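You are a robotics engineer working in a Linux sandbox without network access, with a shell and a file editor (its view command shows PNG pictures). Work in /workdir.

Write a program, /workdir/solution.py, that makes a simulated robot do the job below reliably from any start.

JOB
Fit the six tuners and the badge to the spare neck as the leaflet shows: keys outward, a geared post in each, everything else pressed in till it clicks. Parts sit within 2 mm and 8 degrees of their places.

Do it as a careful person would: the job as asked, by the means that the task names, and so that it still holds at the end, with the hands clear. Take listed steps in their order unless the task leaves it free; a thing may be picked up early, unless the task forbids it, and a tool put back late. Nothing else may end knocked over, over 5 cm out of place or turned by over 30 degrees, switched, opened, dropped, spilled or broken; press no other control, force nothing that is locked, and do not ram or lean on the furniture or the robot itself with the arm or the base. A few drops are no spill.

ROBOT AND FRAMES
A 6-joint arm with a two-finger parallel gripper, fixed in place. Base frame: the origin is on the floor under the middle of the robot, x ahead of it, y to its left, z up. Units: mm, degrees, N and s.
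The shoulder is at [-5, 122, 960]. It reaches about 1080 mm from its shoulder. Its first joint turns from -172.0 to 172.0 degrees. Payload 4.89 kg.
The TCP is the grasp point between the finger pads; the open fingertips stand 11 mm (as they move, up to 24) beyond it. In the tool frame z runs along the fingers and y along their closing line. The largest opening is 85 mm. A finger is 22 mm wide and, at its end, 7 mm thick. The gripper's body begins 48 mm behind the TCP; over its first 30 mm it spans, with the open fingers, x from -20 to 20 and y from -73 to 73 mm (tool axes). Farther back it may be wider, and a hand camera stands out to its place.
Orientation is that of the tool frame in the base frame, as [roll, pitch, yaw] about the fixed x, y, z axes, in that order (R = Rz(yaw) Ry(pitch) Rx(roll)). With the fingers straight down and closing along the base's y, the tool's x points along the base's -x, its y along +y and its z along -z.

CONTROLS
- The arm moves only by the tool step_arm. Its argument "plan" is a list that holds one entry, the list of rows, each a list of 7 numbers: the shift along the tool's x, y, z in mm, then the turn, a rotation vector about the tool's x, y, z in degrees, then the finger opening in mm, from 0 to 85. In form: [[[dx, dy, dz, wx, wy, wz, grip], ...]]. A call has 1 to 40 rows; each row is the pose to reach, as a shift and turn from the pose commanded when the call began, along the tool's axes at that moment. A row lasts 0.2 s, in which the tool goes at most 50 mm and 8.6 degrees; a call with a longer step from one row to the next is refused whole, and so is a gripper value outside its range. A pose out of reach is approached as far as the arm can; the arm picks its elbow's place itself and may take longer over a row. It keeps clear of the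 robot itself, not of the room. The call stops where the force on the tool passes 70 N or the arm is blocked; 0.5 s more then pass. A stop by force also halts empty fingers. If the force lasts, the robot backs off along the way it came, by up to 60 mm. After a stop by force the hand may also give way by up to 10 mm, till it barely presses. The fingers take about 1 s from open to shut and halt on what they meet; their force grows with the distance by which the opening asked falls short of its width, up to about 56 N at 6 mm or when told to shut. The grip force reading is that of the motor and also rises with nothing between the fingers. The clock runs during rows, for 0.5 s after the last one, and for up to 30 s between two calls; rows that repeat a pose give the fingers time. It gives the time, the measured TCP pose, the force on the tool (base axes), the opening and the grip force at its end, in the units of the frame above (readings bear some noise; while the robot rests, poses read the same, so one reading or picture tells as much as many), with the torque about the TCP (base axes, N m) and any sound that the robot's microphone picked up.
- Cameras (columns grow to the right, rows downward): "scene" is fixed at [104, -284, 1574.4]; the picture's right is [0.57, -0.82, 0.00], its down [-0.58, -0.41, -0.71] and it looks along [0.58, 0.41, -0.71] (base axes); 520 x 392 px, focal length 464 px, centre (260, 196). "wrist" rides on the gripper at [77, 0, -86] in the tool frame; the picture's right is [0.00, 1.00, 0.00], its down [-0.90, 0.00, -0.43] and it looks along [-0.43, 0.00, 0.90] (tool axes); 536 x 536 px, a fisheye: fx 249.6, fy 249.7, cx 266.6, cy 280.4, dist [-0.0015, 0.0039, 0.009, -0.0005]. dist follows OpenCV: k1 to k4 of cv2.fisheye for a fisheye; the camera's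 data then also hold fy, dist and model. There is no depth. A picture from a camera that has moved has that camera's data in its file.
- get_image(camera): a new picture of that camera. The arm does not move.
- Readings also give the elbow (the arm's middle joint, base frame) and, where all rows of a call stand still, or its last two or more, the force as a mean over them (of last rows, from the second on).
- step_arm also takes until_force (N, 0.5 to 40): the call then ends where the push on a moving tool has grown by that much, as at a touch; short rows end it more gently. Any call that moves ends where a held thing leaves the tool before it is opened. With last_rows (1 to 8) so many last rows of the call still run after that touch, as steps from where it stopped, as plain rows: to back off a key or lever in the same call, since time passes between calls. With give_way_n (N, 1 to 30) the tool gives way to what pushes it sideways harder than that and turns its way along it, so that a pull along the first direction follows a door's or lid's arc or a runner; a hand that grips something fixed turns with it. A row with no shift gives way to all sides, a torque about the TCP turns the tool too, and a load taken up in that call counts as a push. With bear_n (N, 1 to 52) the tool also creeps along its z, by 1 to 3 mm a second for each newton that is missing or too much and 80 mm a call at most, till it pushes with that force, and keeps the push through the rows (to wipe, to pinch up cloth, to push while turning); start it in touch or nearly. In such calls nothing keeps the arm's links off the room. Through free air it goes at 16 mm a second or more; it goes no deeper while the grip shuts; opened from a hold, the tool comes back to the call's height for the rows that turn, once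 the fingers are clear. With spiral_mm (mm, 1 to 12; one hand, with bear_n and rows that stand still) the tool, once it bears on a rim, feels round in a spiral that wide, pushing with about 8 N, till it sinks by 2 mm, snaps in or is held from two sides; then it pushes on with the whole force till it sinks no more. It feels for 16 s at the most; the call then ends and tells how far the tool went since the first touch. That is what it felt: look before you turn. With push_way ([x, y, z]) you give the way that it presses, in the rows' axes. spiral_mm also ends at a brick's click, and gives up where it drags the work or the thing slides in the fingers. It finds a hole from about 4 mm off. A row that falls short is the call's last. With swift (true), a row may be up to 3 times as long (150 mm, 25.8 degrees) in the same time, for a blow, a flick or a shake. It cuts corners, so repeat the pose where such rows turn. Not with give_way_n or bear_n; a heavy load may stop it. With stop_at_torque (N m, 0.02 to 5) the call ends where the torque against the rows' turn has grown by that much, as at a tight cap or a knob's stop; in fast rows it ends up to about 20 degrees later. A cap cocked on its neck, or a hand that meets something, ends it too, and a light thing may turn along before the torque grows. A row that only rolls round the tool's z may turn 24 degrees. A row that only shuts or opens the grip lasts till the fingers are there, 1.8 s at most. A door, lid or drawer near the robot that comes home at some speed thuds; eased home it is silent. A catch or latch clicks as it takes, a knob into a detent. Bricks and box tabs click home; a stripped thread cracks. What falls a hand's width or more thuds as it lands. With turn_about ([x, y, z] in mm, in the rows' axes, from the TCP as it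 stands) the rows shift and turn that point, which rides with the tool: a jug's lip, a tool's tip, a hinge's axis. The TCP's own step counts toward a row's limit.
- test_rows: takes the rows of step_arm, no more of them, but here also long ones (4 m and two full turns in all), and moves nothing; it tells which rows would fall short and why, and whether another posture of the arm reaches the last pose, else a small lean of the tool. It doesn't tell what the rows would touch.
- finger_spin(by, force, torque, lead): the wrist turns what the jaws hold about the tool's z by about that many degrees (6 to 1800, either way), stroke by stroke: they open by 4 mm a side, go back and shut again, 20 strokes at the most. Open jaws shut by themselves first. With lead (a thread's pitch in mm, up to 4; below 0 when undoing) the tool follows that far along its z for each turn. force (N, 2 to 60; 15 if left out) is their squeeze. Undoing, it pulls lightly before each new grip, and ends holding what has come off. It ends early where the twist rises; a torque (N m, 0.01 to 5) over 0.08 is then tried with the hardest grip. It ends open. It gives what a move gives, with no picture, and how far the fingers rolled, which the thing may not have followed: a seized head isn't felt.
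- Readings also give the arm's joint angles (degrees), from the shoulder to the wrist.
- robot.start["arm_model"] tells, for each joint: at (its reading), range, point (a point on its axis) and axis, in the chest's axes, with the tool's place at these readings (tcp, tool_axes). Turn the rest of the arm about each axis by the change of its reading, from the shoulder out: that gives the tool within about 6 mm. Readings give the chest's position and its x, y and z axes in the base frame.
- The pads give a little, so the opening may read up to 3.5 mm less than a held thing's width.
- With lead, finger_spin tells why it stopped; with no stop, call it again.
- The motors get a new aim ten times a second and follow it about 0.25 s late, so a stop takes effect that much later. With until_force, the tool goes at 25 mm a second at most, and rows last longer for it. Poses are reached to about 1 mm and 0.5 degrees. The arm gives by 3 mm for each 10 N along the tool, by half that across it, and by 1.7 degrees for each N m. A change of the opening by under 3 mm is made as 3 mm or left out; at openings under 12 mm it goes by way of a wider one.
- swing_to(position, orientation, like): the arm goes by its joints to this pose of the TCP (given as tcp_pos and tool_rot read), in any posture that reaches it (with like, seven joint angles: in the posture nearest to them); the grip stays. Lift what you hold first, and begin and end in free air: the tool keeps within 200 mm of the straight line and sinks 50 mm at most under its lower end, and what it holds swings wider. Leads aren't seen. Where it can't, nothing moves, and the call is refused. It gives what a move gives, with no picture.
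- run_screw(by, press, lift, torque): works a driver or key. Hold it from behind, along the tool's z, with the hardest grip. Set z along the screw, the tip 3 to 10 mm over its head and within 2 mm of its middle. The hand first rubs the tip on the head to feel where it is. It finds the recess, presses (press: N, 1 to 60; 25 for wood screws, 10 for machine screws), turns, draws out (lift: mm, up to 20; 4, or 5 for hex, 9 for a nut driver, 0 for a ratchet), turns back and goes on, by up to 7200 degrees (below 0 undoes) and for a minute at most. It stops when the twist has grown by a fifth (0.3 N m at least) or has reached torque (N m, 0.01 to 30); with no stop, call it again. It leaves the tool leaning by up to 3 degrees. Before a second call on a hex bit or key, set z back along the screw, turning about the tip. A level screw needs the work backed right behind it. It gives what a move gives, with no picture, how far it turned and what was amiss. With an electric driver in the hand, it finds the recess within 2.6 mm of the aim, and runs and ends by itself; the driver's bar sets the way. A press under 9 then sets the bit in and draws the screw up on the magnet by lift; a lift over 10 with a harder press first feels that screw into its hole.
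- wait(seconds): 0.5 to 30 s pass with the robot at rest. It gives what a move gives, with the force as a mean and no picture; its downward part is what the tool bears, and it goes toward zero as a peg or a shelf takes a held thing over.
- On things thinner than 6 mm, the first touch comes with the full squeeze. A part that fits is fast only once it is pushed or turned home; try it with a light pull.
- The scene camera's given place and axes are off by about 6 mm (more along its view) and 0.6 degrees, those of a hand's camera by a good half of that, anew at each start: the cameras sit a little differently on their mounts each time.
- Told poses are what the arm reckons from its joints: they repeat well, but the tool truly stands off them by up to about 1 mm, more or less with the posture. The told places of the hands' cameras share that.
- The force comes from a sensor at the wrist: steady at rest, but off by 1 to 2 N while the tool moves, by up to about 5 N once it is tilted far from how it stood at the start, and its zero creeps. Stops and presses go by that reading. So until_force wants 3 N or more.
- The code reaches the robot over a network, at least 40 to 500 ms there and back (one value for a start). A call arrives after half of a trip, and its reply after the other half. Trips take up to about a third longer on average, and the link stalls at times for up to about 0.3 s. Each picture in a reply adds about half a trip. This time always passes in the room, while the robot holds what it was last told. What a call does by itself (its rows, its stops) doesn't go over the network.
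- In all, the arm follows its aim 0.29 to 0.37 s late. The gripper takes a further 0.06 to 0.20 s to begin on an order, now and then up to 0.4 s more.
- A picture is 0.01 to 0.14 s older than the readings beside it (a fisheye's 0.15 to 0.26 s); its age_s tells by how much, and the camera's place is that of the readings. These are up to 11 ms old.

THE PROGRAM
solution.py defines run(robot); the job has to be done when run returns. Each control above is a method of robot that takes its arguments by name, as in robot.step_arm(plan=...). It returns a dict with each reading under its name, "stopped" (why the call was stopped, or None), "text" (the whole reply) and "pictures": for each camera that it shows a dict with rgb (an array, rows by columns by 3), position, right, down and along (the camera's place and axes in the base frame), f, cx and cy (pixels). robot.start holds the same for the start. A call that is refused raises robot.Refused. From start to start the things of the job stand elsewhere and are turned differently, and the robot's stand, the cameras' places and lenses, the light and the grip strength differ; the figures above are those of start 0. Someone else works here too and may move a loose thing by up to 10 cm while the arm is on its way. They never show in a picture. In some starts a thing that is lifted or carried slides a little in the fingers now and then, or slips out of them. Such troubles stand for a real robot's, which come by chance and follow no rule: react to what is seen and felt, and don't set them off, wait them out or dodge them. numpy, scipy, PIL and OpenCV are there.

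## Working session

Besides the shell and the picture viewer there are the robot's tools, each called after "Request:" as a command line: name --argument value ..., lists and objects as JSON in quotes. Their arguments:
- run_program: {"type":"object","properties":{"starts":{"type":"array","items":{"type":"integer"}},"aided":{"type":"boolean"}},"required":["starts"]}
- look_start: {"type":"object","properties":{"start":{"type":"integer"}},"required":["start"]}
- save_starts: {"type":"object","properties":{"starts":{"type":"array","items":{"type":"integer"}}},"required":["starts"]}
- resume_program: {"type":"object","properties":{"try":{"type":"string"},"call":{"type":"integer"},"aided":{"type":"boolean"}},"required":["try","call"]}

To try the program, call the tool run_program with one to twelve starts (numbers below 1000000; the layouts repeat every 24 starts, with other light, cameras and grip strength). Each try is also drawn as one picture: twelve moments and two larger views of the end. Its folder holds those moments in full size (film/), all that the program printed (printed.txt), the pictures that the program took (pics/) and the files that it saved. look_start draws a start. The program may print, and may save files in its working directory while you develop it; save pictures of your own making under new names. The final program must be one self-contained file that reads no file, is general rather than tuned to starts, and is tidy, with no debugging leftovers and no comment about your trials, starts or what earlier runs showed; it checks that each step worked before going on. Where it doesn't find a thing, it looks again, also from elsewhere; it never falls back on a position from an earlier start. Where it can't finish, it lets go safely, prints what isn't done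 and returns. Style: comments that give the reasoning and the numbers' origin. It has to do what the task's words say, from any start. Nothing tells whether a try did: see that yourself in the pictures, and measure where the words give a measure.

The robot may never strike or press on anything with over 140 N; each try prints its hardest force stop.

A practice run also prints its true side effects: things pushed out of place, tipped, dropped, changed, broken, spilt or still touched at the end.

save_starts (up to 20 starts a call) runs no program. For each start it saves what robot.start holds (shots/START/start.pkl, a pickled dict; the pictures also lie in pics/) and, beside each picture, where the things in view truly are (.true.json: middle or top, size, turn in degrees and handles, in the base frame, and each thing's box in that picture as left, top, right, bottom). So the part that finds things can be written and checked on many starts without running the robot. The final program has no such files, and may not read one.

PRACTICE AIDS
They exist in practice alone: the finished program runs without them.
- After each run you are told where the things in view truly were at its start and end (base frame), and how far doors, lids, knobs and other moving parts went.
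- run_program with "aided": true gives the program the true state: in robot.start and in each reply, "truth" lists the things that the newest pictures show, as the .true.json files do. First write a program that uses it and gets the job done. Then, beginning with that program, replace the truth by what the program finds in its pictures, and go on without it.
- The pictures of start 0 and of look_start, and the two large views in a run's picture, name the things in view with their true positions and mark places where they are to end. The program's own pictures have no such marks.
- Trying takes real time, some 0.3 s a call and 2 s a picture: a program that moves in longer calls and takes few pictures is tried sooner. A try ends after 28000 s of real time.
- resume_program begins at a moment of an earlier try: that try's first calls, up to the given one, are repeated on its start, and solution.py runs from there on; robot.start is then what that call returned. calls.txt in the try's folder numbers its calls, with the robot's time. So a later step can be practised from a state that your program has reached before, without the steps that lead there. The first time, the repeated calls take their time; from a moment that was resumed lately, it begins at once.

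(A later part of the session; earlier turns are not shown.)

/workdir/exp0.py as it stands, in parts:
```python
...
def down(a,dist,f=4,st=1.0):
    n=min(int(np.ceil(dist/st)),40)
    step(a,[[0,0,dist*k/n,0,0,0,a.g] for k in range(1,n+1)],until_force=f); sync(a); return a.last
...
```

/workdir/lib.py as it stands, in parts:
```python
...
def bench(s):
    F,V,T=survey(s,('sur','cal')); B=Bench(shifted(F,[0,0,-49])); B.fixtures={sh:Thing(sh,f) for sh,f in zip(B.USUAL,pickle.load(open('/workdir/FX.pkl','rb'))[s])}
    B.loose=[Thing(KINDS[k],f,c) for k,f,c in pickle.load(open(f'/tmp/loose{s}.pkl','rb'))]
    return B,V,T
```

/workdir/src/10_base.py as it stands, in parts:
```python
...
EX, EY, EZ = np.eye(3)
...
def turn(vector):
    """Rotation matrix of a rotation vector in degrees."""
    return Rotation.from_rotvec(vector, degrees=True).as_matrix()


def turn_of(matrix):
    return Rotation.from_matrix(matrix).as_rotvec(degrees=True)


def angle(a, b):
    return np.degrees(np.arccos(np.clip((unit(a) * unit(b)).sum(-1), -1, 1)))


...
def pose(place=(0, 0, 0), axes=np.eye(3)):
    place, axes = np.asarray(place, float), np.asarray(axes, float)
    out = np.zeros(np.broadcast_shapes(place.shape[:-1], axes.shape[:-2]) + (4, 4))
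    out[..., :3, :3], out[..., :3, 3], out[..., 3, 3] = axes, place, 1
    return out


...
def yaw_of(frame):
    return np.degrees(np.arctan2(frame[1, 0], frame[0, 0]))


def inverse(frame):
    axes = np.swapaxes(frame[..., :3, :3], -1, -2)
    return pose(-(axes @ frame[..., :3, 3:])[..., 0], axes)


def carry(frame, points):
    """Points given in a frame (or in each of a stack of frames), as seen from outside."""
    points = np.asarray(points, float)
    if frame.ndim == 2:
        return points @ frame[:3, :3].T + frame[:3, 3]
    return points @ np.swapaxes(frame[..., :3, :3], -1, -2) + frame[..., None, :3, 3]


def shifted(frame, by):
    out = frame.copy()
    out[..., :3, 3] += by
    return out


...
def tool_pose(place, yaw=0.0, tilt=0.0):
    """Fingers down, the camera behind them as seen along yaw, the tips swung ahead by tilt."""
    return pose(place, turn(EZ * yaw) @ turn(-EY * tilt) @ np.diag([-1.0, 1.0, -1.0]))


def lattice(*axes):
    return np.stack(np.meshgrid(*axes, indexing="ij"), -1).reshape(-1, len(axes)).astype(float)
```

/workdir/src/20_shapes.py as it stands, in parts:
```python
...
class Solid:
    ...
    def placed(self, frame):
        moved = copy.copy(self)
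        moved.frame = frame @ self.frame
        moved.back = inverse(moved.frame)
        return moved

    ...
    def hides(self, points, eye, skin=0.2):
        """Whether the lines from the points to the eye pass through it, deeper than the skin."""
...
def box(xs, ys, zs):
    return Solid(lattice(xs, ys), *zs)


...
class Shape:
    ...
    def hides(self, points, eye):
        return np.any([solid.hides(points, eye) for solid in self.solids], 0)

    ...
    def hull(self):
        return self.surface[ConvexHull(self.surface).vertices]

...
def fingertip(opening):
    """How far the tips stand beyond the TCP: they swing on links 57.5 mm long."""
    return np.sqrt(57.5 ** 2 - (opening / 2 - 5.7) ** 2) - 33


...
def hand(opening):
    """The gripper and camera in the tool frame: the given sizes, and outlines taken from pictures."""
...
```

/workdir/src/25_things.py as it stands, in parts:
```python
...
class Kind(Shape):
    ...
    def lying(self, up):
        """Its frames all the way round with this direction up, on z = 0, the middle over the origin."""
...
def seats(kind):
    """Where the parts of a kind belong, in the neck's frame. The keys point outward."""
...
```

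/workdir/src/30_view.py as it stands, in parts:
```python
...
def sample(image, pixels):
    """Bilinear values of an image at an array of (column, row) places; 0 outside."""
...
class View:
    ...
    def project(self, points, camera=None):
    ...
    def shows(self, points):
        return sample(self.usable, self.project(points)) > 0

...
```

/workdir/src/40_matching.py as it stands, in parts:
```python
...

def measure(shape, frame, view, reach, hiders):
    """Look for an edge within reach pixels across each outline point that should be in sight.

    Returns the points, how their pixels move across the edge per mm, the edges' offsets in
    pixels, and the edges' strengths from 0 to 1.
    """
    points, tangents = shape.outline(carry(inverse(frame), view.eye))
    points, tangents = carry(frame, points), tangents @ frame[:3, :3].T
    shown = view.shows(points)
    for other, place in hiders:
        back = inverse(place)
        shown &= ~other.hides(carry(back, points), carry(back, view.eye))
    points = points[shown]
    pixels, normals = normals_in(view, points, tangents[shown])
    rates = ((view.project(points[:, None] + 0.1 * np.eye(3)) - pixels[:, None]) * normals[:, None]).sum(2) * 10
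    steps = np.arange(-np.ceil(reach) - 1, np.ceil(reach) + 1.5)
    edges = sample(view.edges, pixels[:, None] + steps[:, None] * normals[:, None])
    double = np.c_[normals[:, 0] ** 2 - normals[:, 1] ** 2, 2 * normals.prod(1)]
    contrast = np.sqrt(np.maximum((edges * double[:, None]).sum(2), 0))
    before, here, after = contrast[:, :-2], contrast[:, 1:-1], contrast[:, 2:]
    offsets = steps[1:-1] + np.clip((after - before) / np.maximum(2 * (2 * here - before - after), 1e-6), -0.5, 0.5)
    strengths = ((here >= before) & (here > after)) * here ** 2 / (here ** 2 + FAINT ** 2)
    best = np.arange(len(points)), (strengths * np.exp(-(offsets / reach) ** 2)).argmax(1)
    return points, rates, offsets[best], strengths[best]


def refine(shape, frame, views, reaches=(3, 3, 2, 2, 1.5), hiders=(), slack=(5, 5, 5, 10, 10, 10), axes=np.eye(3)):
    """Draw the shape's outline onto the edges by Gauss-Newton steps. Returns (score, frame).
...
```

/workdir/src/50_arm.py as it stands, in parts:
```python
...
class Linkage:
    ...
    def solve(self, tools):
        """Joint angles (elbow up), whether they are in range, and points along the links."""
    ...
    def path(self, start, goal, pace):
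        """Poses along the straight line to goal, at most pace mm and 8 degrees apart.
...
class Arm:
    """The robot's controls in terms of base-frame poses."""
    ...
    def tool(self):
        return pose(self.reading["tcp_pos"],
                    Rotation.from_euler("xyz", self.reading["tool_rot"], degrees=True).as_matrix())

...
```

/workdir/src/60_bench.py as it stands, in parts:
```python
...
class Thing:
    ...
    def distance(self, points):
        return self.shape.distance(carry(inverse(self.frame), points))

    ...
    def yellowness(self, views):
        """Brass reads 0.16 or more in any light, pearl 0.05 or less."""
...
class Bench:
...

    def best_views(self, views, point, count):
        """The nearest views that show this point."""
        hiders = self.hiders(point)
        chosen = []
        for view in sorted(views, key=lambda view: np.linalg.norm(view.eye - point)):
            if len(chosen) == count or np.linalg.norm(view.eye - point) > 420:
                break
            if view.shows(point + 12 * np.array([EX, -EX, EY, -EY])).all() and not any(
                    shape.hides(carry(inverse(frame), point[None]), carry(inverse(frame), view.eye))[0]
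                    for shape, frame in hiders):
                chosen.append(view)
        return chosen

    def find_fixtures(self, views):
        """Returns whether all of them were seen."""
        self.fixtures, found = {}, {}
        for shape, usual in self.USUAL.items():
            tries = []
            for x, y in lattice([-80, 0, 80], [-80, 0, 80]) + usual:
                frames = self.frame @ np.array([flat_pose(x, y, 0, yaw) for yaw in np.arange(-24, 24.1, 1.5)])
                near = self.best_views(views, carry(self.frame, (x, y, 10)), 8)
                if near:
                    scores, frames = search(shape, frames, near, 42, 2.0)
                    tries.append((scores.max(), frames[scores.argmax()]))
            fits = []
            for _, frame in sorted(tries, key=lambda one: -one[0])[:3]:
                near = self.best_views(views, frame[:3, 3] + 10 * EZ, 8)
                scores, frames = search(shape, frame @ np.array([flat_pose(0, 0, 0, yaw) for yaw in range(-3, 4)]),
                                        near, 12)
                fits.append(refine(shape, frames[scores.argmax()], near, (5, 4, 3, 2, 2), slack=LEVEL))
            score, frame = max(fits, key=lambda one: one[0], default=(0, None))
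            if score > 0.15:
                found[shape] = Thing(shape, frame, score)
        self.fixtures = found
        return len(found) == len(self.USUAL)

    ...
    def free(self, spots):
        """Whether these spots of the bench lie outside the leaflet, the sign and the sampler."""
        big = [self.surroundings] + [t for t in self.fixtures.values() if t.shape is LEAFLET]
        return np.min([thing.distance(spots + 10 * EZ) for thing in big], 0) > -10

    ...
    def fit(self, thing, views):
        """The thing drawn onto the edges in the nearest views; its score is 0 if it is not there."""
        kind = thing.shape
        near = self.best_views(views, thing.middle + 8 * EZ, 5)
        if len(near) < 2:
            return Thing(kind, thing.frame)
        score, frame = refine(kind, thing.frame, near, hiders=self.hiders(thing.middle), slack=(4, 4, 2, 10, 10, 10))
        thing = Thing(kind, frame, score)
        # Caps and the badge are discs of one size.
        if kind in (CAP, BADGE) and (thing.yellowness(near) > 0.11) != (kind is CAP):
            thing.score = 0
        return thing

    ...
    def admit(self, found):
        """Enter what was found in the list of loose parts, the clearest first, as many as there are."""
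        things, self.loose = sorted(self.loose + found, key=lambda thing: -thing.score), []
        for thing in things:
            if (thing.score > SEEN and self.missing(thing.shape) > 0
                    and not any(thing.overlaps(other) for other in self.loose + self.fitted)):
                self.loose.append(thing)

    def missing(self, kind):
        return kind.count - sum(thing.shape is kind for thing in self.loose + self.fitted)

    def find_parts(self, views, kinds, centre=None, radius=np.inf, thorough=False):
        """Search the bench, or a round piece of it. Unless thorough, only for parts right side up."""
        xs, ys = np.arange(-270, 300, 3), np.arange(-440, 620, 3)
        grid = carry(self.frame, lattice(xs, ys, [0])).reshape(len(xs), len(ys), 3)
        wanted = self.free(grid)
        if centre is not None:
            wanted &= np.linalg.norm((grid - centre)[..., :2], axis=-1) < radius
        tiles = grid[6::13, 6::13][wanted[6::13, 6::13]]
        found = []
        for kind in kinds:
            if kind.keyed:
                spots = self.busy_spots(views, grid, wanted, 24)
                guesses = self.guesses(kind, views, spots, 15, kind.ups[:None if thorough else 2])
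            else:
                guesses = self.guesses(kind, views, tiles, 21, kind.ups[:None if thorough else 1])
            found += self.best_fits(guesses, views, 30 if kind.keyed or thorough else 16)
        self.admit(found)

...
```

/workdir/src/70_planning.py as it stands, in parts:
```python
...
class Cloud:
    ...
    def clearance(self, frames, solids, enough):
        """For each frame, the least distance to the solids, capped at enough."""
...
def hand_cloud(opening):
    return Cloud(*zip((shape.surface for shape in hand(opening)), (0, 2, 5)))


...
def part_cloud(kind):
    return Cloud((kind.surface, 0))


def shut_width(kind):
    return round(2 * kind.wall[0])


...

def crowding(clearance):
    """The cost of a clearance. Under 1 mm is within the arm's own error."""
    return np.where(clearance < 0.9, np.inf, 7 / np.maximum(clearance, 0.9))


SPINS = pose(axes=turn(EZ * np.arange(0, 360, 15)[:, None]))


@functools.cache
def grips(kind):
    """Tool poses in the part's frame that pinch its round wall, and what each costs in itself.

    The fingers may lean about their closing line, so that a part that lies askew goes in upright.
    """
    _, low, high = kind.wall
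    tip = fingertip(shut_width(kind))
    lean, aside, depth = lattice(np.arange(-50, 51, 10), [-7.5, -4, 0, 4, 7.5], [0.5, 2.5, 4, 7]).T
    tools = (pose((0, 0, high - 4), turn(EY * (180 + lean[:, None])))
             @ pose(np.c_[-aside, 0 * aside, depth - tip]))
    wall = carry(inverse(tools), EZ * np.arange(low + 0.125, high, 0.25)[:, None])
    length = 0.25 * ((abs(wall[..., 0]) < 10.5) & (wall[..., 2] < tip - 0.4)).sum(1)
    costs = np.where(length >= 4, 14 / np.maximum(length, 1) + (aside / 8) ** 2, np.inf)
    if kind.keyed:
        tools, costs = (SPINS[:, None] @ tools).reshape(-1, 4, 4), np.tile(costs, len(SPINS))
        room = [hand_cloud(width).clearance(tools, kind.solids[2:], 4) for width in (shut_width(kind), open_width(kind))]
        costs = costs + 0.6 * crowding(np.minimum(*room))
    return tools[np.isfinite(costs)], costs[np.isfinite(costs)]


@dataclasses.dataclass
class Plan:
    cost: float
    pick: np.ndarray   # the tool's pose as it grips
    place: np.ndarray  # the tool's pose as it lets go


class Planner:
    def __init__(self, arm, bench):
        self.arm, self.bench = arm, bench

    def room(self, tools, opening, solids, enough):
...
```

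View /workdir/v/a.png

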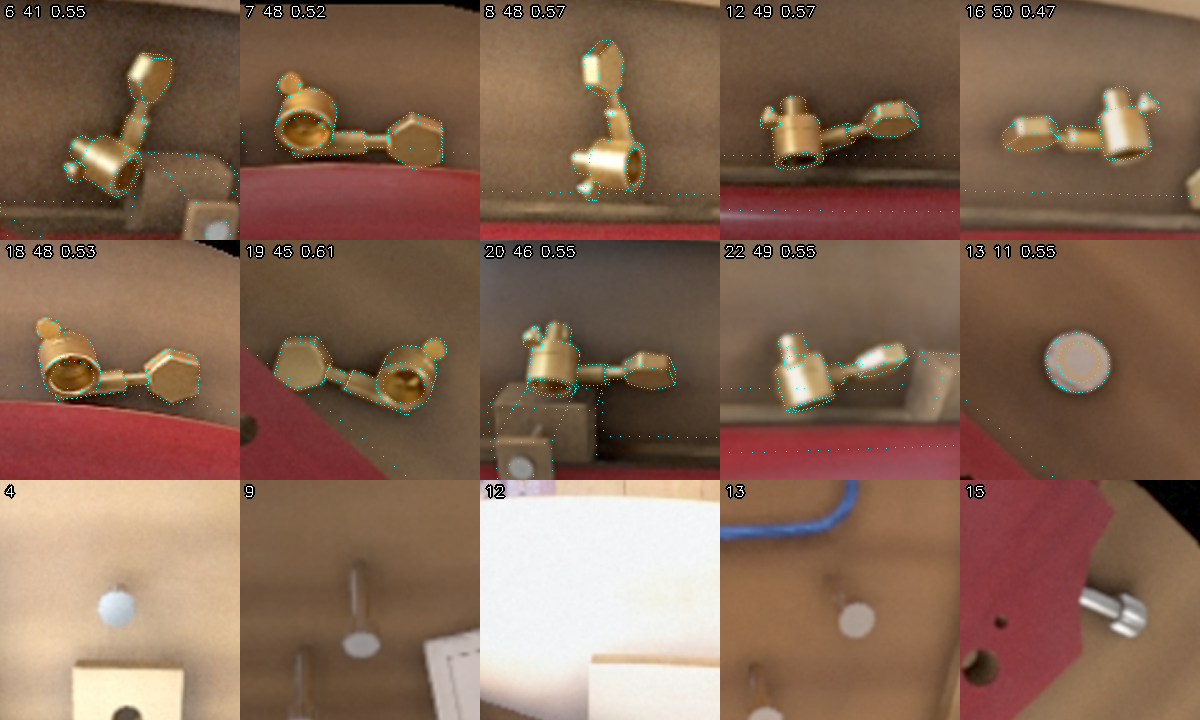

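```bash
cd /workdir
python3 - <<'E'
s=open('src/70_planning.py').read()
a=s.index('def shut_width')
s=s[:a]+'''def crowding(clearance):
    """The cost of a clearance. Under 1 mm is within the arm's own error."""
    return np.where(clearance < 0.9, np.inf, 7 / np.maximum(clearance, 0.9))


SPINS = pose(axes=turn(EZ * np.arange(0, 360, 15)[:, None]))
GAPE = 9       # the fingers open this much wider than a part: three times the usual error on each side
APPROACH = 30  # the last stretch to and from a grip runs along the fingers
SAFE = 78      # height over the bench for travel; the tallest thing, a fitted cap, stands 67 high


@dataclasses.dataclass
class Pinch:
    """Tool poses in a part's frame that grip it across one width, and what each costs in itself."""
    width: int
    tools: np.ndarray
    costs: np.ndarray


@functools.cache
def wall_pinch(kind):
    """Grips on the round wall. The fingers may lean, so that a part that lies askew goes in upright."""
    radius, low, high = kind.wall
    width = round(2 * radius)
    tip = fingertip(width)
    lean, aside, depth = lattice(np.arange(-170, 181, 10), [-7.5, -4, 0, 4, 7.5], [0.5, 2.5, 4, 7]).T
    anchors = EZ * np.where(abs(lean) <= 90, high - 4, low + 4)[:, None]
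    tools = pose(anchors, turn(EY * (180 + lean[:, None]))) @ pose(np.c_[-aside, 0 * aside, depth - tip])
    wall = carry(inverse(tools), EZ * np.arange(low + 0.125, high, 0.25)[:, None])
    # The pads meet the wall on a line; the longer that is, the less the part can swivel.
    length = 0.25 * ((abs(wall[..., 0]) < 10.5) & (wall[..., 2] < tip - 0.4)).sum(1)
    tools, costs = tools[length >= 4], (14 / np.maximum(length, 1) + (aside / 8) ** 2)[length >= 4]
    if kind.keyed:
        tools, costs = (SPINS[:, None] @ tools).reshape(-1, 4, 4), np.tile(costs, len(SPINS))
        room = [hand_cloud(opening).clearance(tools, kind.solids[2:], 4) for opening in (width, width + GAPE)]
        costs = costs + 0.6 * crowding(np.minimum(*room))
    return Pinch(width, tools[np.isfinite(costs)], costs[np.isfinite(costs)])


@functools.cache
def key_pinch(kind):
    """Grips on the flat faces of a tuner's key. They serve only to fetch it out of a corner."""
    key, width = kind.solids[4], 6
    around, depth = lattice(np.arange(-105, 106, 15), [-4, -2, 1, 5]).T
    tools = (pose((*key.corners.mean(0), (key.low + key.high) / 2), turn(EZ * around[:, None]) @ turn(90 * EX))
             @ pose(EZ * (depth - fingertip(width))[:, None]))
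    tools, costs = np.concatenate([tools, tools @ SPINS[12]]), np.tile(20 / (depth + 10), 2) + 3
    costs = costs + crowding(hand_cloud(width + GAPE).clearance(tools, kind.solids[:3], 4))
    return Pinch(width, tools[np.isfinite(costs)], costs[np.isfinite(costs)])


@dataclasses.dataclass
class Plan:
    cost: float
    width: int = 0
    pick: np.ndarray = None    # the tool's pose as it grips
    target: np.ndarray = None  # the part's frame as it is let go


class Planner:
    def __init__(self, arm, bench):
        self.arm, self.bench = arm, bench

    def room(self, tools, opening, solids, enough):
        """The hand's and the arm's clearance at each pose; below 0 where it is out of reach."""
        _, fine, links = self.arm.linkage.solve(tools)
        least = np.full(len(tools), -9.0)
        if fine.any():
            # The wrist's and the forearm's housings are under 55 mm in radius.
            arm = np.min([solid.distance(links[fine]).min(1) for solid in solids], 0) - 55
            least[fine] = np.minimum(arm, hand_cloud(round(opening)).clearance(tools[fine], solids, enough))
        return least

    def height(self, frames, shape):
        """How far the shape's lowest point is over the bench."""
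        return (frames[..., 2, :3] @ shape.hull.T).min(-1) + frames[..., 2, 3] - self.bench.frame[2, 3]

    def aloft(self, tools, opening, load=None):
        """The tool poses raised until the fingers and their load are at a safe height."""
        lowest = self.height(tools, hand(round(opening))[0])
        if load:
            lowest = np.minimum(lowest, self.height(tools @ load.frame, load.shape))
        return shifted(tools, EZ * np.maximum(SAFE - lowest, 0)[..., None])

    def turning(self, tools):
        """How many degrees the last joint must turn to get there, and whether it is in reach."""
        joints, fine, _ = self.arm.linkage.solve(tools)
        return abs(joints[..., 5] - self.arm.linkage.solve(self.arm.tool)[0][5]), fine

    def effort(self, tools, width, easy_tilt, most_tilt):
        """What a pose costs before its neighbours are minded: its tilt, and the turn to get there."""
        tilts = angle(tools[..., :3, 2], -EZ)
        costs = np.full(tilts.shape, np.inf)
        live = tilts < most_tilt
        live[live] = self.height(tools[live], hand(width + GAPE)[0]) > 0.9
        turns, fine = self.turning(tools[live])
        fine &= self.turning(self.aloft(tools[live], width))[1]
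        costs[live] = np.where(fine, (tilts[live] / easy_tilt) ** 2 + turns / 150, np.inf)
        return costs

    def crowded(self, tools, costs, width, solids):
        """These costs, with that of the room round the fingers: open, shut, and on their ways in and out."""
        live = np.isfinite(costs)
        tools, least = tools[live], np.full(live.sum(), 7.0)
        back = tools @ pose(-APPROACH * EZ)
        for poses, opening in ((tools, width + GAPE), (tools, width), (back, width + GAPE),
                               (self.aloft(back, width), width + GAPE), (shifted(tools, 25 * EZ), width)):
            fits = least > 0.9
            if fits.any():
                least[fits] = np.minimum(least[fits], self.room(poses[fits], opening, solids, 7))
        costs = costs.copy()
        costs[live] += crowding(least)
        return costs

    def grasp(self, thing, pinch, targets, solids, easy_tilt=15, most_tilt=63):
        """The best grip that takes the thing from where it lies to one of the target frames, or None."""
        spins = SPINS[:1] if thing.shape.keyed else SPINS
        picks = thing.frame @ spins @ pinch.tools[:, None]
        pick_costs = self.effort(picks, pinch.width, 35, 63)
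        usable = np.isfinite(pick_costs.min(1))
        picks, pick_costs, own = picks[usable], pick_costs[usable], pinch.costs[usable]
        targets = (np.array(targets)[:, None] @ spins).reshape(-1, 4, 4)
        places = targets @ pinch.tools[usable, None]
        place_costs = self.effort(places, pinch.width, easy_tilt, most_tilt)
        # Clearances are slow to work out, so the grips are tried in order of their lower bounds.
        bounds = own + pick_costs.min(1) + place_costs.min(1) + 2 * crowding(7)
        order, size, best = np.argsort(bounds), 240 // len(spins), Plan(np.inf)
        for batch in (order[k:k + size] for k in range(0, len(order), size)):
            if bounds[batch[0]] >= best.cost:
                break
            here = self.crowded(picks[batch], pick_costs[batch], pinch.width, solids)
            so_far = (own[batch] + here.min(1))[:, None] + place_costs[batch]
            worth = (so_far + crowding(7) < best.cost) & (so_far <= np.sort(so_far)[:, :24].max(1, keepdims=True))
            totals = self.crowded(places[batch], np.where(worth, so_far, np.inf), pinch.width, solids)
            k, j = np.unravel_index(totals.argmin(), totals.shape)
            if totals[k, j] < best.cost:
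                pick = picks[batch[k], here[k].argmin()]
                best = Plan(totals[k, j], pinch.width, pick, places[batch[k], j] @ inverse(pick) @ thing.frame)
        return best if best.pick is not None else None

    def way_out(self, thing, solids):
        """The sideways shift that frees a part from under an overhang before it is lifted."""
        shifts = np.vstack([np.zeros(3)] + [SPINS[::2, :3, 0] * far for far in (8, 16, 26, 38)])
        lifts = (shifts[:, None] + EZ * np.arange(8, 70, 8)[:, None])
        slides = shifts[:, None] * np.linspace(0.25, 1, 4)[:, None] + 3 * EZ
        steps = np.concatenate([lifts, slides], 1)
        frames = pose(thing.frame[:3, 3] + steps.reshape(-1, 3), thing.frame[:3, :3])
        room = part_cloud(thing.shape).clearance(frames, solids, 2).reshape(steps.shape[:2])
        merit = room[:, :lifts.shape[1]].min(1) + np.minimum(room[:, lifts.shape[1]:].min(1), 0)
        return shifts[np.argmax(merit - np.linalg.norm(shifts, axis=1) / 10)]

    def free_spots(self, count):
        """Open places on the near side of the bench, to lay a part down."""
        spots = carry(self.bench.frame, lattice(np.arange(-215, -70, 10), np.arange(-130, 440, 10), [8]))
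        room = np.min([solid.distance(spots) for solid in self.bench.solids()[1:]], 0)
        merit = np.minimum(room, 50) - np.maximum(np.linalg.norm(spots - self.arm.linkage.base, axis=1) - 800, 0) / 5
        chosen = []
        for _ in range(count):
            chosen.append(spots[merit.argmax()] - 8 * EZ)
            merit[np.linalg.norm(spots - chosen[-1], axis=1) < 40] = -np.inf
        return chosen

    def route(self, goal, load=None):
        """Waypoints to the goal that keep the arm, the hand and its load clear, or None."""
        start, opening = self.arm.aim, max(self.arm.width, 0)
        # A floor over the parts also clears those that have not been seen.
        solids = self.bench.solids() + [box((-300, 425), (-700, 690), (0, 52)).placed(self.bench.frame)]
        hub = carry(self.bench.frame, (-130, 30, 220))

        def room(tools):
            least = self.room(tools, min(opening, 85), solids, 10)
            return np.minimum(least, part_cloud(load.shape).clearance(tools @ load.frame, solids, 10)) if load else least

        def detours(tool):
            return [[]] + [[shifted(tool, share * (hub - tool[:3, 3]) + 20 * EZ)] for share in (0.12, 0.4, 1)]

        needed = min(room(np.array([start, goal])).min(), 10) - 1.5
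        upright = [tool_pose(hub, yaw_of(self.bench.frame))]
        ways = sorted(itertools.product(enumerate(detours(start)), ([], upright), enumerate(detours(goal))),
                      key=lambda way: way[0][0] + way[2][0] + 5 * len(way[1]))
        for (_, first), middle, (_, last) in ways:
            stops = [start, *first, *middle, *last, goal]
            tools = np.concatenate([self.arm.linkage.path(a, b, 12) for a, b in zip(stops, stops[1:])])
            if room(tools).min() > max(needed, -1.5):
                return stops[1:]
        return None

    def outlook(self, point, like, distance=72, side=0, avoid=()):
        """A safe tool pose that shows the point clear of the fingers, turned as near as may be like this one.

        None if there is none. It keeps 55 mm from the eyes to avoid, so that views differ.
        """
        axes = np.array([like[:3, :3]] + [tool_pose((0, 0, 0), yaw_of(self.bench.frame) + yaw, tilt)[:3, :3] for yaw, tilt
                                          in lattice(np.arange(0, 360, 15), [-15, 0, 12, 24, 36, 46])])
        offsets = np.array([(ahead, across, distance + more) for ahead, across, more
                            in lattice([30, -10], [side, -side, 0], [0, 35])])
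        tools = pose(point - np.einsum("aij,oj->aoi", axes, offsets), axes[:, None]).reshape(-1, 4, 4)
        costs = np.linalg.norm(turn_of(like[:3, :3].T @ axes), axis=1)[:, None] + np.abs(offsets - offsets[0]).sum(1) / 3
        eyes = (tools @ self.arm.mount)[:, :3, 3]
        good = self.turning(tools)[1] & (self.height(tools, hand(85)[0]) > 62)
        for eye in avoid:
            good &= np.linalg.norm(eyes - eye, axis=1) > 55
        order = np.argsort(np.where(good, costs.ravel(), np.inf))[:good.sum()]
        solids, hiders = self.bench.solids(), self.bench.hiders(point)
        for batch in (order[k:k + 30] for k in range(0, len(order), 30)):
            for k in batch[self.room(tools[batch], 85, solids, 15) > 14]:
                if not hidden(point, eyes[k], hiders):
                    return tools[k]
        return None
'''
open('src/70_planning.py','w').write(s)

s=open('src/40_matching.py').read()
s=s.replace('''def measure(''','''def hidden(points, eye, hiders):
    """Whether each point is behind one of these (shape, frame) pairs."""
    behind = np.zeros(np.shape(points)[:-1], bool)
    for shape, frame in hiders:
        back = inverse(frame)
        behind |= shape.hides(carry(back, points).reshape(-1, 3), carry(back, eye)).reshape(behind.shape)
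    return behind


def measure(''',1)
s=s.replace('''    shown = view.shows(points)
    for other, place in hiders:
        back = inverse(place)
        shown &= ~other.hides(carry(back, points), carry(back, view.eye))
''','''    shown = view.shows(points) & ~hidden(points, view.eye, hiders)
''')
open('src/40_matching.py','w').write(s)

s=open('src/60_bench.py').read()
a=s.index('    def best_views'); b=s.index('    def find_fixtures')
s=s[:a]+'''    def best_views(self, views, point, count):
        """The nearest views that show this point, those blinded by glare last."""
        hiders, around = self.hiders(point), point + 12 * np.array([EX, -EX, EY, -EY])
        near = [view for view in views if np.linalg.norm(view.eye - point) < 420 and view.shows(around).all()]
        near.sort(key=lambda view: np.linalg.norm(view.eye - point)
                  + 150 * (sample(view.rgb, view.project(around)).min() > 235))
        return list(itertools.islice((view for view in near if not hidden(point, view.eye, hiders)), count))

'''+s[b:]
s=s.replace('''        score, frame = refine(kind, thing.frame, near, hiders=self.hiders(thing.middle), slack=(4, 4, 2, 10, 10, 10))
        thing = Thing(kind, frame, score)
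        # Caps and the badge are discs of one size.
        if kind in (CAP, BADGE) and (thing.yellowness(near) > 0.11) != (kind is CAP):
            thing.score = 0''','''        # A flat disc's outline tells little about its tilt, and it seldom has any.
        disc = kind in (CAP, BADGE)
        score, frame = refine(kind, thing.frame, near, hiders=self.hiders(thing.middle),
                              slack=(4, 4, 0.4, 0.3, 0.3, 10) if disc else (4, 4, 2, 10, 10, 10))
        thing = Thing(kind, frame, score)
        if disc and (thing.yellowness(near) > 0.11) != (kind is CAP) or not self.free(thing.middle):
            thing.score = 0''')
s=s.replace('''        """Whether these spots of the bench lie outside the leaflet, the sign and the sampler."""''','''        """Whether these spots lie on the bench, and outside the leaflet, the sign and the sampler."""''')
s=s.replace('''        return np.min([thing.distance(spots + 10 * EZ) for thing in big], 0) > -10''','''        return ((np.min([thing.distance(spots + 10 * EZ) for thing in big], 0) > -10)
                & (carry(inverse(self.frame), spots)[..., 0] > -266))''')
s=s.replace('''the clearest first, as many as there are."""''','''the clearest first, with a few doubtful spares."""''')
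s=s.replace("self.missing(thing.shape) > 0\n","self.missing(thing.shape) > -2\n")
s=s.replace("xs, ys = np.arange(-270, 300, 3), np.arange(-440, 620, 3)","xs, ys = np.arange(-270, 300, 3), np.arange(-420, 620, 3)")
open('src/60_bench.py','w').write(s)
E
cat > t_plan.py <<'E'
from lib import *
class R: pass
for s,p in ((6,(-61,123)),(7,(-43,211)),(8,(-60,256)),(12,(-46,302)),(16,(-61,299)),(18,(-44,236)),(19,(66,43)),(20,(-61,172)),(22,(-44,355)),(3,(188,-241))):
    B,V,T=bench(s); X=carry(B.frame,(*p,12)); t=min(B.loose,key=lambda t:np.linalg.norm(t.middle-X)); k=t.shape
    r=R(); r.start=pickle.load(open(f'shots/{s}/start.pkl','rb')); P=Planner(Arm(r),B); so=B.solids(but=[t]); o=f'{s}'
    def d(p,t0): return ' none' if p is None else f' {p.cost:.0f}({angle(p.pick[:3,2],-EZ):.0f},{angle((p.target@inverse(t.frame)@p.pick)[:3,2],-EZ):.0f}) {time.time()-t0:.1f}s'
    t0=time.time(); o+=' direct'+d(P.grasp(t,wall_pinch(k),[shifted(B.frame@seats(k)[0],EZ*13*(k is POST))],so),t0)
    up=k.ups[np.argmax(k.ups@t.frame[2,:3])]; tg=np.concatenate([shifted(k.lying(up)[::4],x) for x in P.free_spots(2)])
    for pn in (wall_pinch,key_pinch)[:1+k.keyed]:
        t0=time.time(); o+=' '+pn.__name__+d(P.grasp(t,pn(k),tg,so,35),t0)
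    print(o,P.way_out(t,so[1:]),flush=True)
E
export OMP_NUM_THREADS=1 OPENBLAS_NUM_THREADS=1; time timeout 570 python3 t_plan.py
```

```text
6 direct none wall_pinch none key_pinch none [ -8.  -13.9   0. ]
7 direct none wall_pinch none key_pinch none [0. 0. 0.]
8 direct none wall_pinch none key_pinch none [0. 0. 0.]
12 direct none wall_pinch none key_pinch none [4.  6.9 0. ]
16 direct 18(1,50) 2.0s wall_pinch 5(15,15) 3.6s key_pinch none [0. 0. 0.]
18 direct none wall_pinch 10(15,15) 0.5s key_pinch none [0. 0. 0.]
19 direct 13(22,30) 0.3s wall_pinch 5(18,15) 4.3s key_pinch none [0. 0. 0.]
20 direct none wall_pinch 9(17,15) 0.6s key_pinch none [0. 0. 0.]
22 direct none wall_pinch none key_pinch none [-8.  0.  0.]
3 direct none wall_pinch none [0. 0. 0.]
real	0m18.991s
user	0m17.316s
sys	0m1.581s
```

```bash
cd /workdir; ls; wc -l src/*.py; cat src/10_base.py src/20_shapes.py
```

```text
D.pkl
D2.pkl
FX.pkl
H.pkl
MF.pkl
__pycache__
cal0.py
dev_survey.py
dev_x.py
exp0.py
fit0.py
fit1.py
fit2.py
geo.py
lib.py
mkcal.py
mount0a.npy
mount0b.npy
pics
runs
shots
solution.py
src
start0
t_fix.py
t_neck.py
t_parts.py
t_plan.py
v
   89 src/10_base.py
  189 src/20_shapes.py
  100 src/25_things.py
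   97 src/30_view.py
  114 src/40_matching.py
  141 src/50_arm.py
  190 src/60_bench.py
  253 src/70_planning.py
 1173 total
import copy
import dataclasses
import functools
import itertools

import cv2
import numpy as np
from scipy import ndimage, sparse
from scipy.spatial import ConvexHull
from scipy.spatial.transform import Rotation

EX, EY, EZ = np.eye(3)


# ---------------------------------------------------------------- geometry
# Poses are 4 x 4 matrices; most helpers also take stacks of them.

def unit(v):
    v = np.asarray(v, float)
    return v / np.maximum(np.linalg.norm(v, axis=-1, keepdims=True), 1e-12)


def turn(vector):
    """Rotation matrix of a rotation vector in degrees."""
    return Rotation.from_rotvec(vector, degrees=True).as_matrix()


def turn_of(matrix):
    return Rotation.from_matrix(matrix).as_rotvec(degrees=True)


def angle(a, b):
    return np.degrees(np.arccos(np.clip((unit(a) * unit(b)).sum(-1), -1, 1)))


def swing(a, b):
    """The least rotation that takes direction a to direction b."""
    axis = np.cross(a, b)
    if np.linalg.norm(axis) < 1e-9:
        axis = np.cross(a, EX if abs(a[0]) < 0.5 else EY)
    return turn(unit(axis) * angle(a, b))


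def pose(place=(0, 0, 0), axes=np.eye(3)):
    place, axes = np.asarray(place, float), np.asarray(axes, float)
    out = np.zeros(np.broadcast_shapes(place.shape[:-1], axes.shape[:-2]) + (4, 4))
    out[..., :3, :3], out[..., :3, 3], out[..., 3, 3] = axes, place, 1
    return out


def flat_pose(x, y, z, yaw=0.0):
    return pose((x, y, z), turn(EZ * yaw))


def yaw_of(frame):
    return np.degrees(np.arctan2(frame[1, 0], frame[0, 0]))


def inverse(frame):
    axes = np.swapaxes(frame[..., :3, :3], -1, -2)
    return pose(-(axes @ frame[..., :3, 3:])[..., 0], axes)


def carry(frame, points):
    """Points given in a frame (or in each of a stack of frames), as seen from outside."""
    points = np.asarray(points, float)
    if frame.ndim == 2:
        return points @ frame[:3, :3].T + frame[:3, 3]
    return points @ np.swapaxes(frame[..., :3, :3], -1, -2) + frame[..., None, :3, 3]


def shifted(frame, by):
    out = frame.copy()
    out[..., :3, 3] += by
    return out


def nudged(frame, step):
    """The frame shifted by step[:3] (mm) and turned about its origin by step[3:] (degrees)."""
    return pose(frame[:3, 3] + step[:3], turn(step[3:]) @ frame[:3, :3])


def tool_pose(place, yaw=0.0, tilt=0.0):
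    """Fingers down, the camera behind them as seen along yaw, the tips swung ahead by tilt."""
    return pose(place, turn(EZ * yaw) @ turn(-EY * tilt) @ np.diag([-1.0, 1.0, -1.0]))


def lattice(*axes):
    return np.stack(np.meshgrid(*axes, indexing="ij"), -1).reshape(-1, len(axes)).astype(float)


# ---------------------------------------------------------------- shapes

class Solid:
    """A disc (section: radius) or convex polygon (section: corners), drawn out along a frame's z."""

    def __init__(self, section, low, high, frame=np.eye(4)):
        self.low, self.high, self.frame, self.back = low, high, frame, inverse(frame)
        self.round = np.isscalar(section)
        if self.round:
            self.radius = section
        else:
            corners = np.array(section, float)
            hull = ConvexHull(corners)
            self.corners, self.planes = corners[hull.vertices], hull.equations

    def placed(self, frame):
        moved = copy.copy(self)
        moved.frame = frame @ self.frame
        moved.back = inverse(moved.frame)
        return moved

    def distance(self, points):
        """Signed distance, never too large."""
        p = carry(self.back, points)
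        side = (np.hypot(p[..., 0], p[..., 1]) - self.radius if self.round
                else (p[..., :2] @ self.planes[:, :2].T + self.planes[:, 2]).max(-1))
        end = np.maximum(self.low - p[..., 2], p[..., 2] - self.high)
        return np.where((side > 0) & (end > 0), np.hypot(side, end), np.maximum(side, end))

    def hides(self, points, eye, skin=0.2):
        """Whether the lines from the points to the eye pass through it, deeper than the skin."""
        p = carry(self.back, points)
        ray = carry(self.back, eye) - p + 1e-7
        a, b = (self.low + skin - p[:, 2]) / ray[:, 2], (self.high - skin - p[:, 2]) / ray[:, 2]
        enter, leave = np.maximum(np.minimum(a, b), 0), np.minimum(np.maximum(a, b), 1)
        if self.round:
            square = (ray[:, :2] ** 2).sum(1)
            middle = -(p[:, :2] * ray[:, :2]).sum(1) / square
            half = middle ** 2 - ((p[:, :2] ** 2).sum(1) - (self.radius - skin) ** 2) / square
            half = np.sqrt(np.maximum(half, 0))
            return np.maximum(enter, middle - half) < np.minimum(leave, middle + half)
        rate = ray[:, :2] @ self.planes[:, :2].T
        cross = -(p[:, :2] @ self.planes[:, :2].T + self.planes[:, 2] + skin) / rate
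        return (np.maximum(enter, np.where(rate < 0, cross, 0).max(1))
                < np.minimum(leave, np.where(rate > 0, cross, 1).min(1)))

    def rim(self, spacing):
        """Points round the section, with their tangents."""
        if self.round:
            around = np.linspace(0, 2 * np.pi, max(int(6.3 * self.radius / spacing), 8), endpoint=False)
            spokes = np.c_[np.cos(around), np.sin(around), 0 * around]
            return self.radius * spokes, np.cross(EZ, spokes)
        corners = np.c_[self.corners, np.zeros(len(self.corners))]
        sides = [line(a, b, spacing) for a, b in zip(corners, np.roll(corners, -1, 0))]
        return [np.vstack(column) for column in zip(*sides)]

    def edges(self, eye, spacing):
        """Points on its edges and, if it is round, on its outline from the eye, with tangents."""
        points, tangents = self.rim(spacing)
        pieces = [(points + EZ * z, tangents) for z in {self.low, self.high}]
        if self.high > self.low:
            if self.round:
                x, y, _ = carry(self.back, eye)
                off = np.arccos(min(self.radius / max(np.hypot(x, y), 1e-9), 1))
                sides = np.arctan2(y, x) + np.array([off, -off])
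                feet = self.radius * np.c_[np.cos(sides), np.sin(sides)]
            else:
                feet = self.corners
            pieces += [line((*foot, self.low), (*foot, self.high), spacing) for foot in feet]
        points, tangents = (np.vstack(column) for column in zip(*pieces))
        return carry(self.frame, points), tangents @ self.frame[:3, :3].T

    def surface(self, spacing):
        """Points all over it, the corners among them."""
        rim = self.rim(spacing)[0]
        if not self.round:
            rim = np.vstack([rim, np.c_[self.corners, np.zeros(len(self.corners))]])
        levels = np.linspace(self.low, self.high, int(np.ceil((self.high - self.low) / spacing)) + 1)
        spans = [np.arange(a + spacing * 0.7, b, spacing) for a, b in zip(rim.min(0)[:2], rim.max(0)[:2])]
        ends = carry(self.frame, lattice(*spans, [self.low, self.high]))
        return np.vstack([carry(self.frame, rim + EZ * z) for z in levels] + [ends[self.distance(ends) < 0.01]])


def line(start, end, spacing):
    start, end = np.array(start, float), np.array(end, float)
    count = max(round(np.linalg.norm(end - start) / spacing), 1)
    share = (np.arange(count)[:, None] + 0.5) / count
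    return start + share * (end - start), np.tile(unit(end - start), (count, 1))


class Stroke:
    """A straight edge on its own."""

    def __init__(self, start, end):
        self.ends = start, end

    def edges(self, eye, spacing):
        return line(*self.ends, spacing)


def rod(radius, low, high, x=0.0, y=0.0):
    return Solid(radius, low, high, pose((x, y, 0)))


def ring(radius, z, x=0.0, y=0.0):
    return rod(radius, z, z, x, y)


def box(xs, ys, zs):
    return Solid(lattice(xs, ys), *zs)


def side_profile(corners, low, high):
    """A polygon in (y, z), drawn out along x."""
    return Solid(corners, low, high, pose(axes=np.array([EY, EZ, EX]).T))


def leaning_profile(corners, low, high):
    """A polygon in (z, x), drawn out along y."""
    return Solid(corners, low, high, pose(axes=np.array([EZ, EX, EY]).T))


def mirrored(corners):
    return [(side * x, y) for x, y in corners for side in (1, -1)]


class Shape:
    """Solids, and marks such as the rims of holes. Unseen solids only take up room."""

    def __init__(self, solids, marks=(), spacing=1.6, unseen=()):
        self.drawn, self.solids = [*solids, *marks], [*solids, *unseen]
        self.spacing = spacing

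    def distance(self, points):
        return np.min([solid.distance(points) for solid in self.solids], 0)

    def hides(self, points, eye):
        return np.any([solid.hides(points, eye) for solid in self.solids], 0)

    def outline(self, eye):
        """Points on the edges that an eye at this place sees, with their tangents."""
        points, tangents = (np.vstack(column) for column in
                            zip(*(solid.edges(eye, self.spacing) for solid in self.drawn)))
        shown = ~self.hides(points, eye) & (abs((tangents * unit(eye - points)).sum(1)) < 0.95)
        return points[shown], tangents[shown]

    def surface(self):
        points = np.vstack([solid.surface(1.5 * self.spacing) for solid in self.solids])
        return points[self.distance(points) > -0.01]

    def hull(self):
        return self.surface[ConvexHull(self.surface).vertices]

    def bounds(self):
        return np.array([self.surface.min(0), self.surface.max(0)])

    @property
    def middle(self):
        return self.bounds.mean(0)


def fingertip(opening):
    """How far the tips stand beyond the TCP: they swing on links 57.5 mm long."""
    return np.sqrt(57.5 ** 2 - (opening / 2 - 5.7) ** 2) - 33


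@functools.cache
def hand(opening):
    """The gripper and camera in the tool frame: the given sizes, and outlines taken from pictures."""
    gap, tip = opening / 2, fingertip(opening)
    fingers, links = [], []
    for side in (1, -1):
        def profile(corners, half):
            return side_profile([(side * y, z) for y, z in corners], -half, half)

        fingers += [profile(lattice([gap, gap + 7], [tip - 38, tip]), 11),
                    profile([(gap + 7, tip - 3), (gap + 13, tip - 8), (gap + 15, tip - 38), (gap + 7, tip - 38)], 7.5)]
        links += [profile([(gap, tip - 38), (gap + 15, tip - 30), (gap + 32, tip - 45), (gap + 30, tip - 58),
                           (gap, tip - 50)], 14),
                  profile([(gap + 2, tip - 41), (gap + 16, tip - 44), (min(gap + 36, 73), tip - 58), (73, -66),
                           (70, -85), (4, -85), (4, -60)], 20)]
    body = [box((-20, 20), (-38, 38), (-80, -48)), rod(43, -200, -75), box((-56, -28), (-28, 28), (-150, -78)),
            box((30, 104), (-22, 22), (-135, -90)), box((62, 104), (-22, 22), (-90, -77))]
    return Shape(fingers, spacing=2.0), Shape(links, spacing=5.0), Shape(body, spacing=8.0)
```

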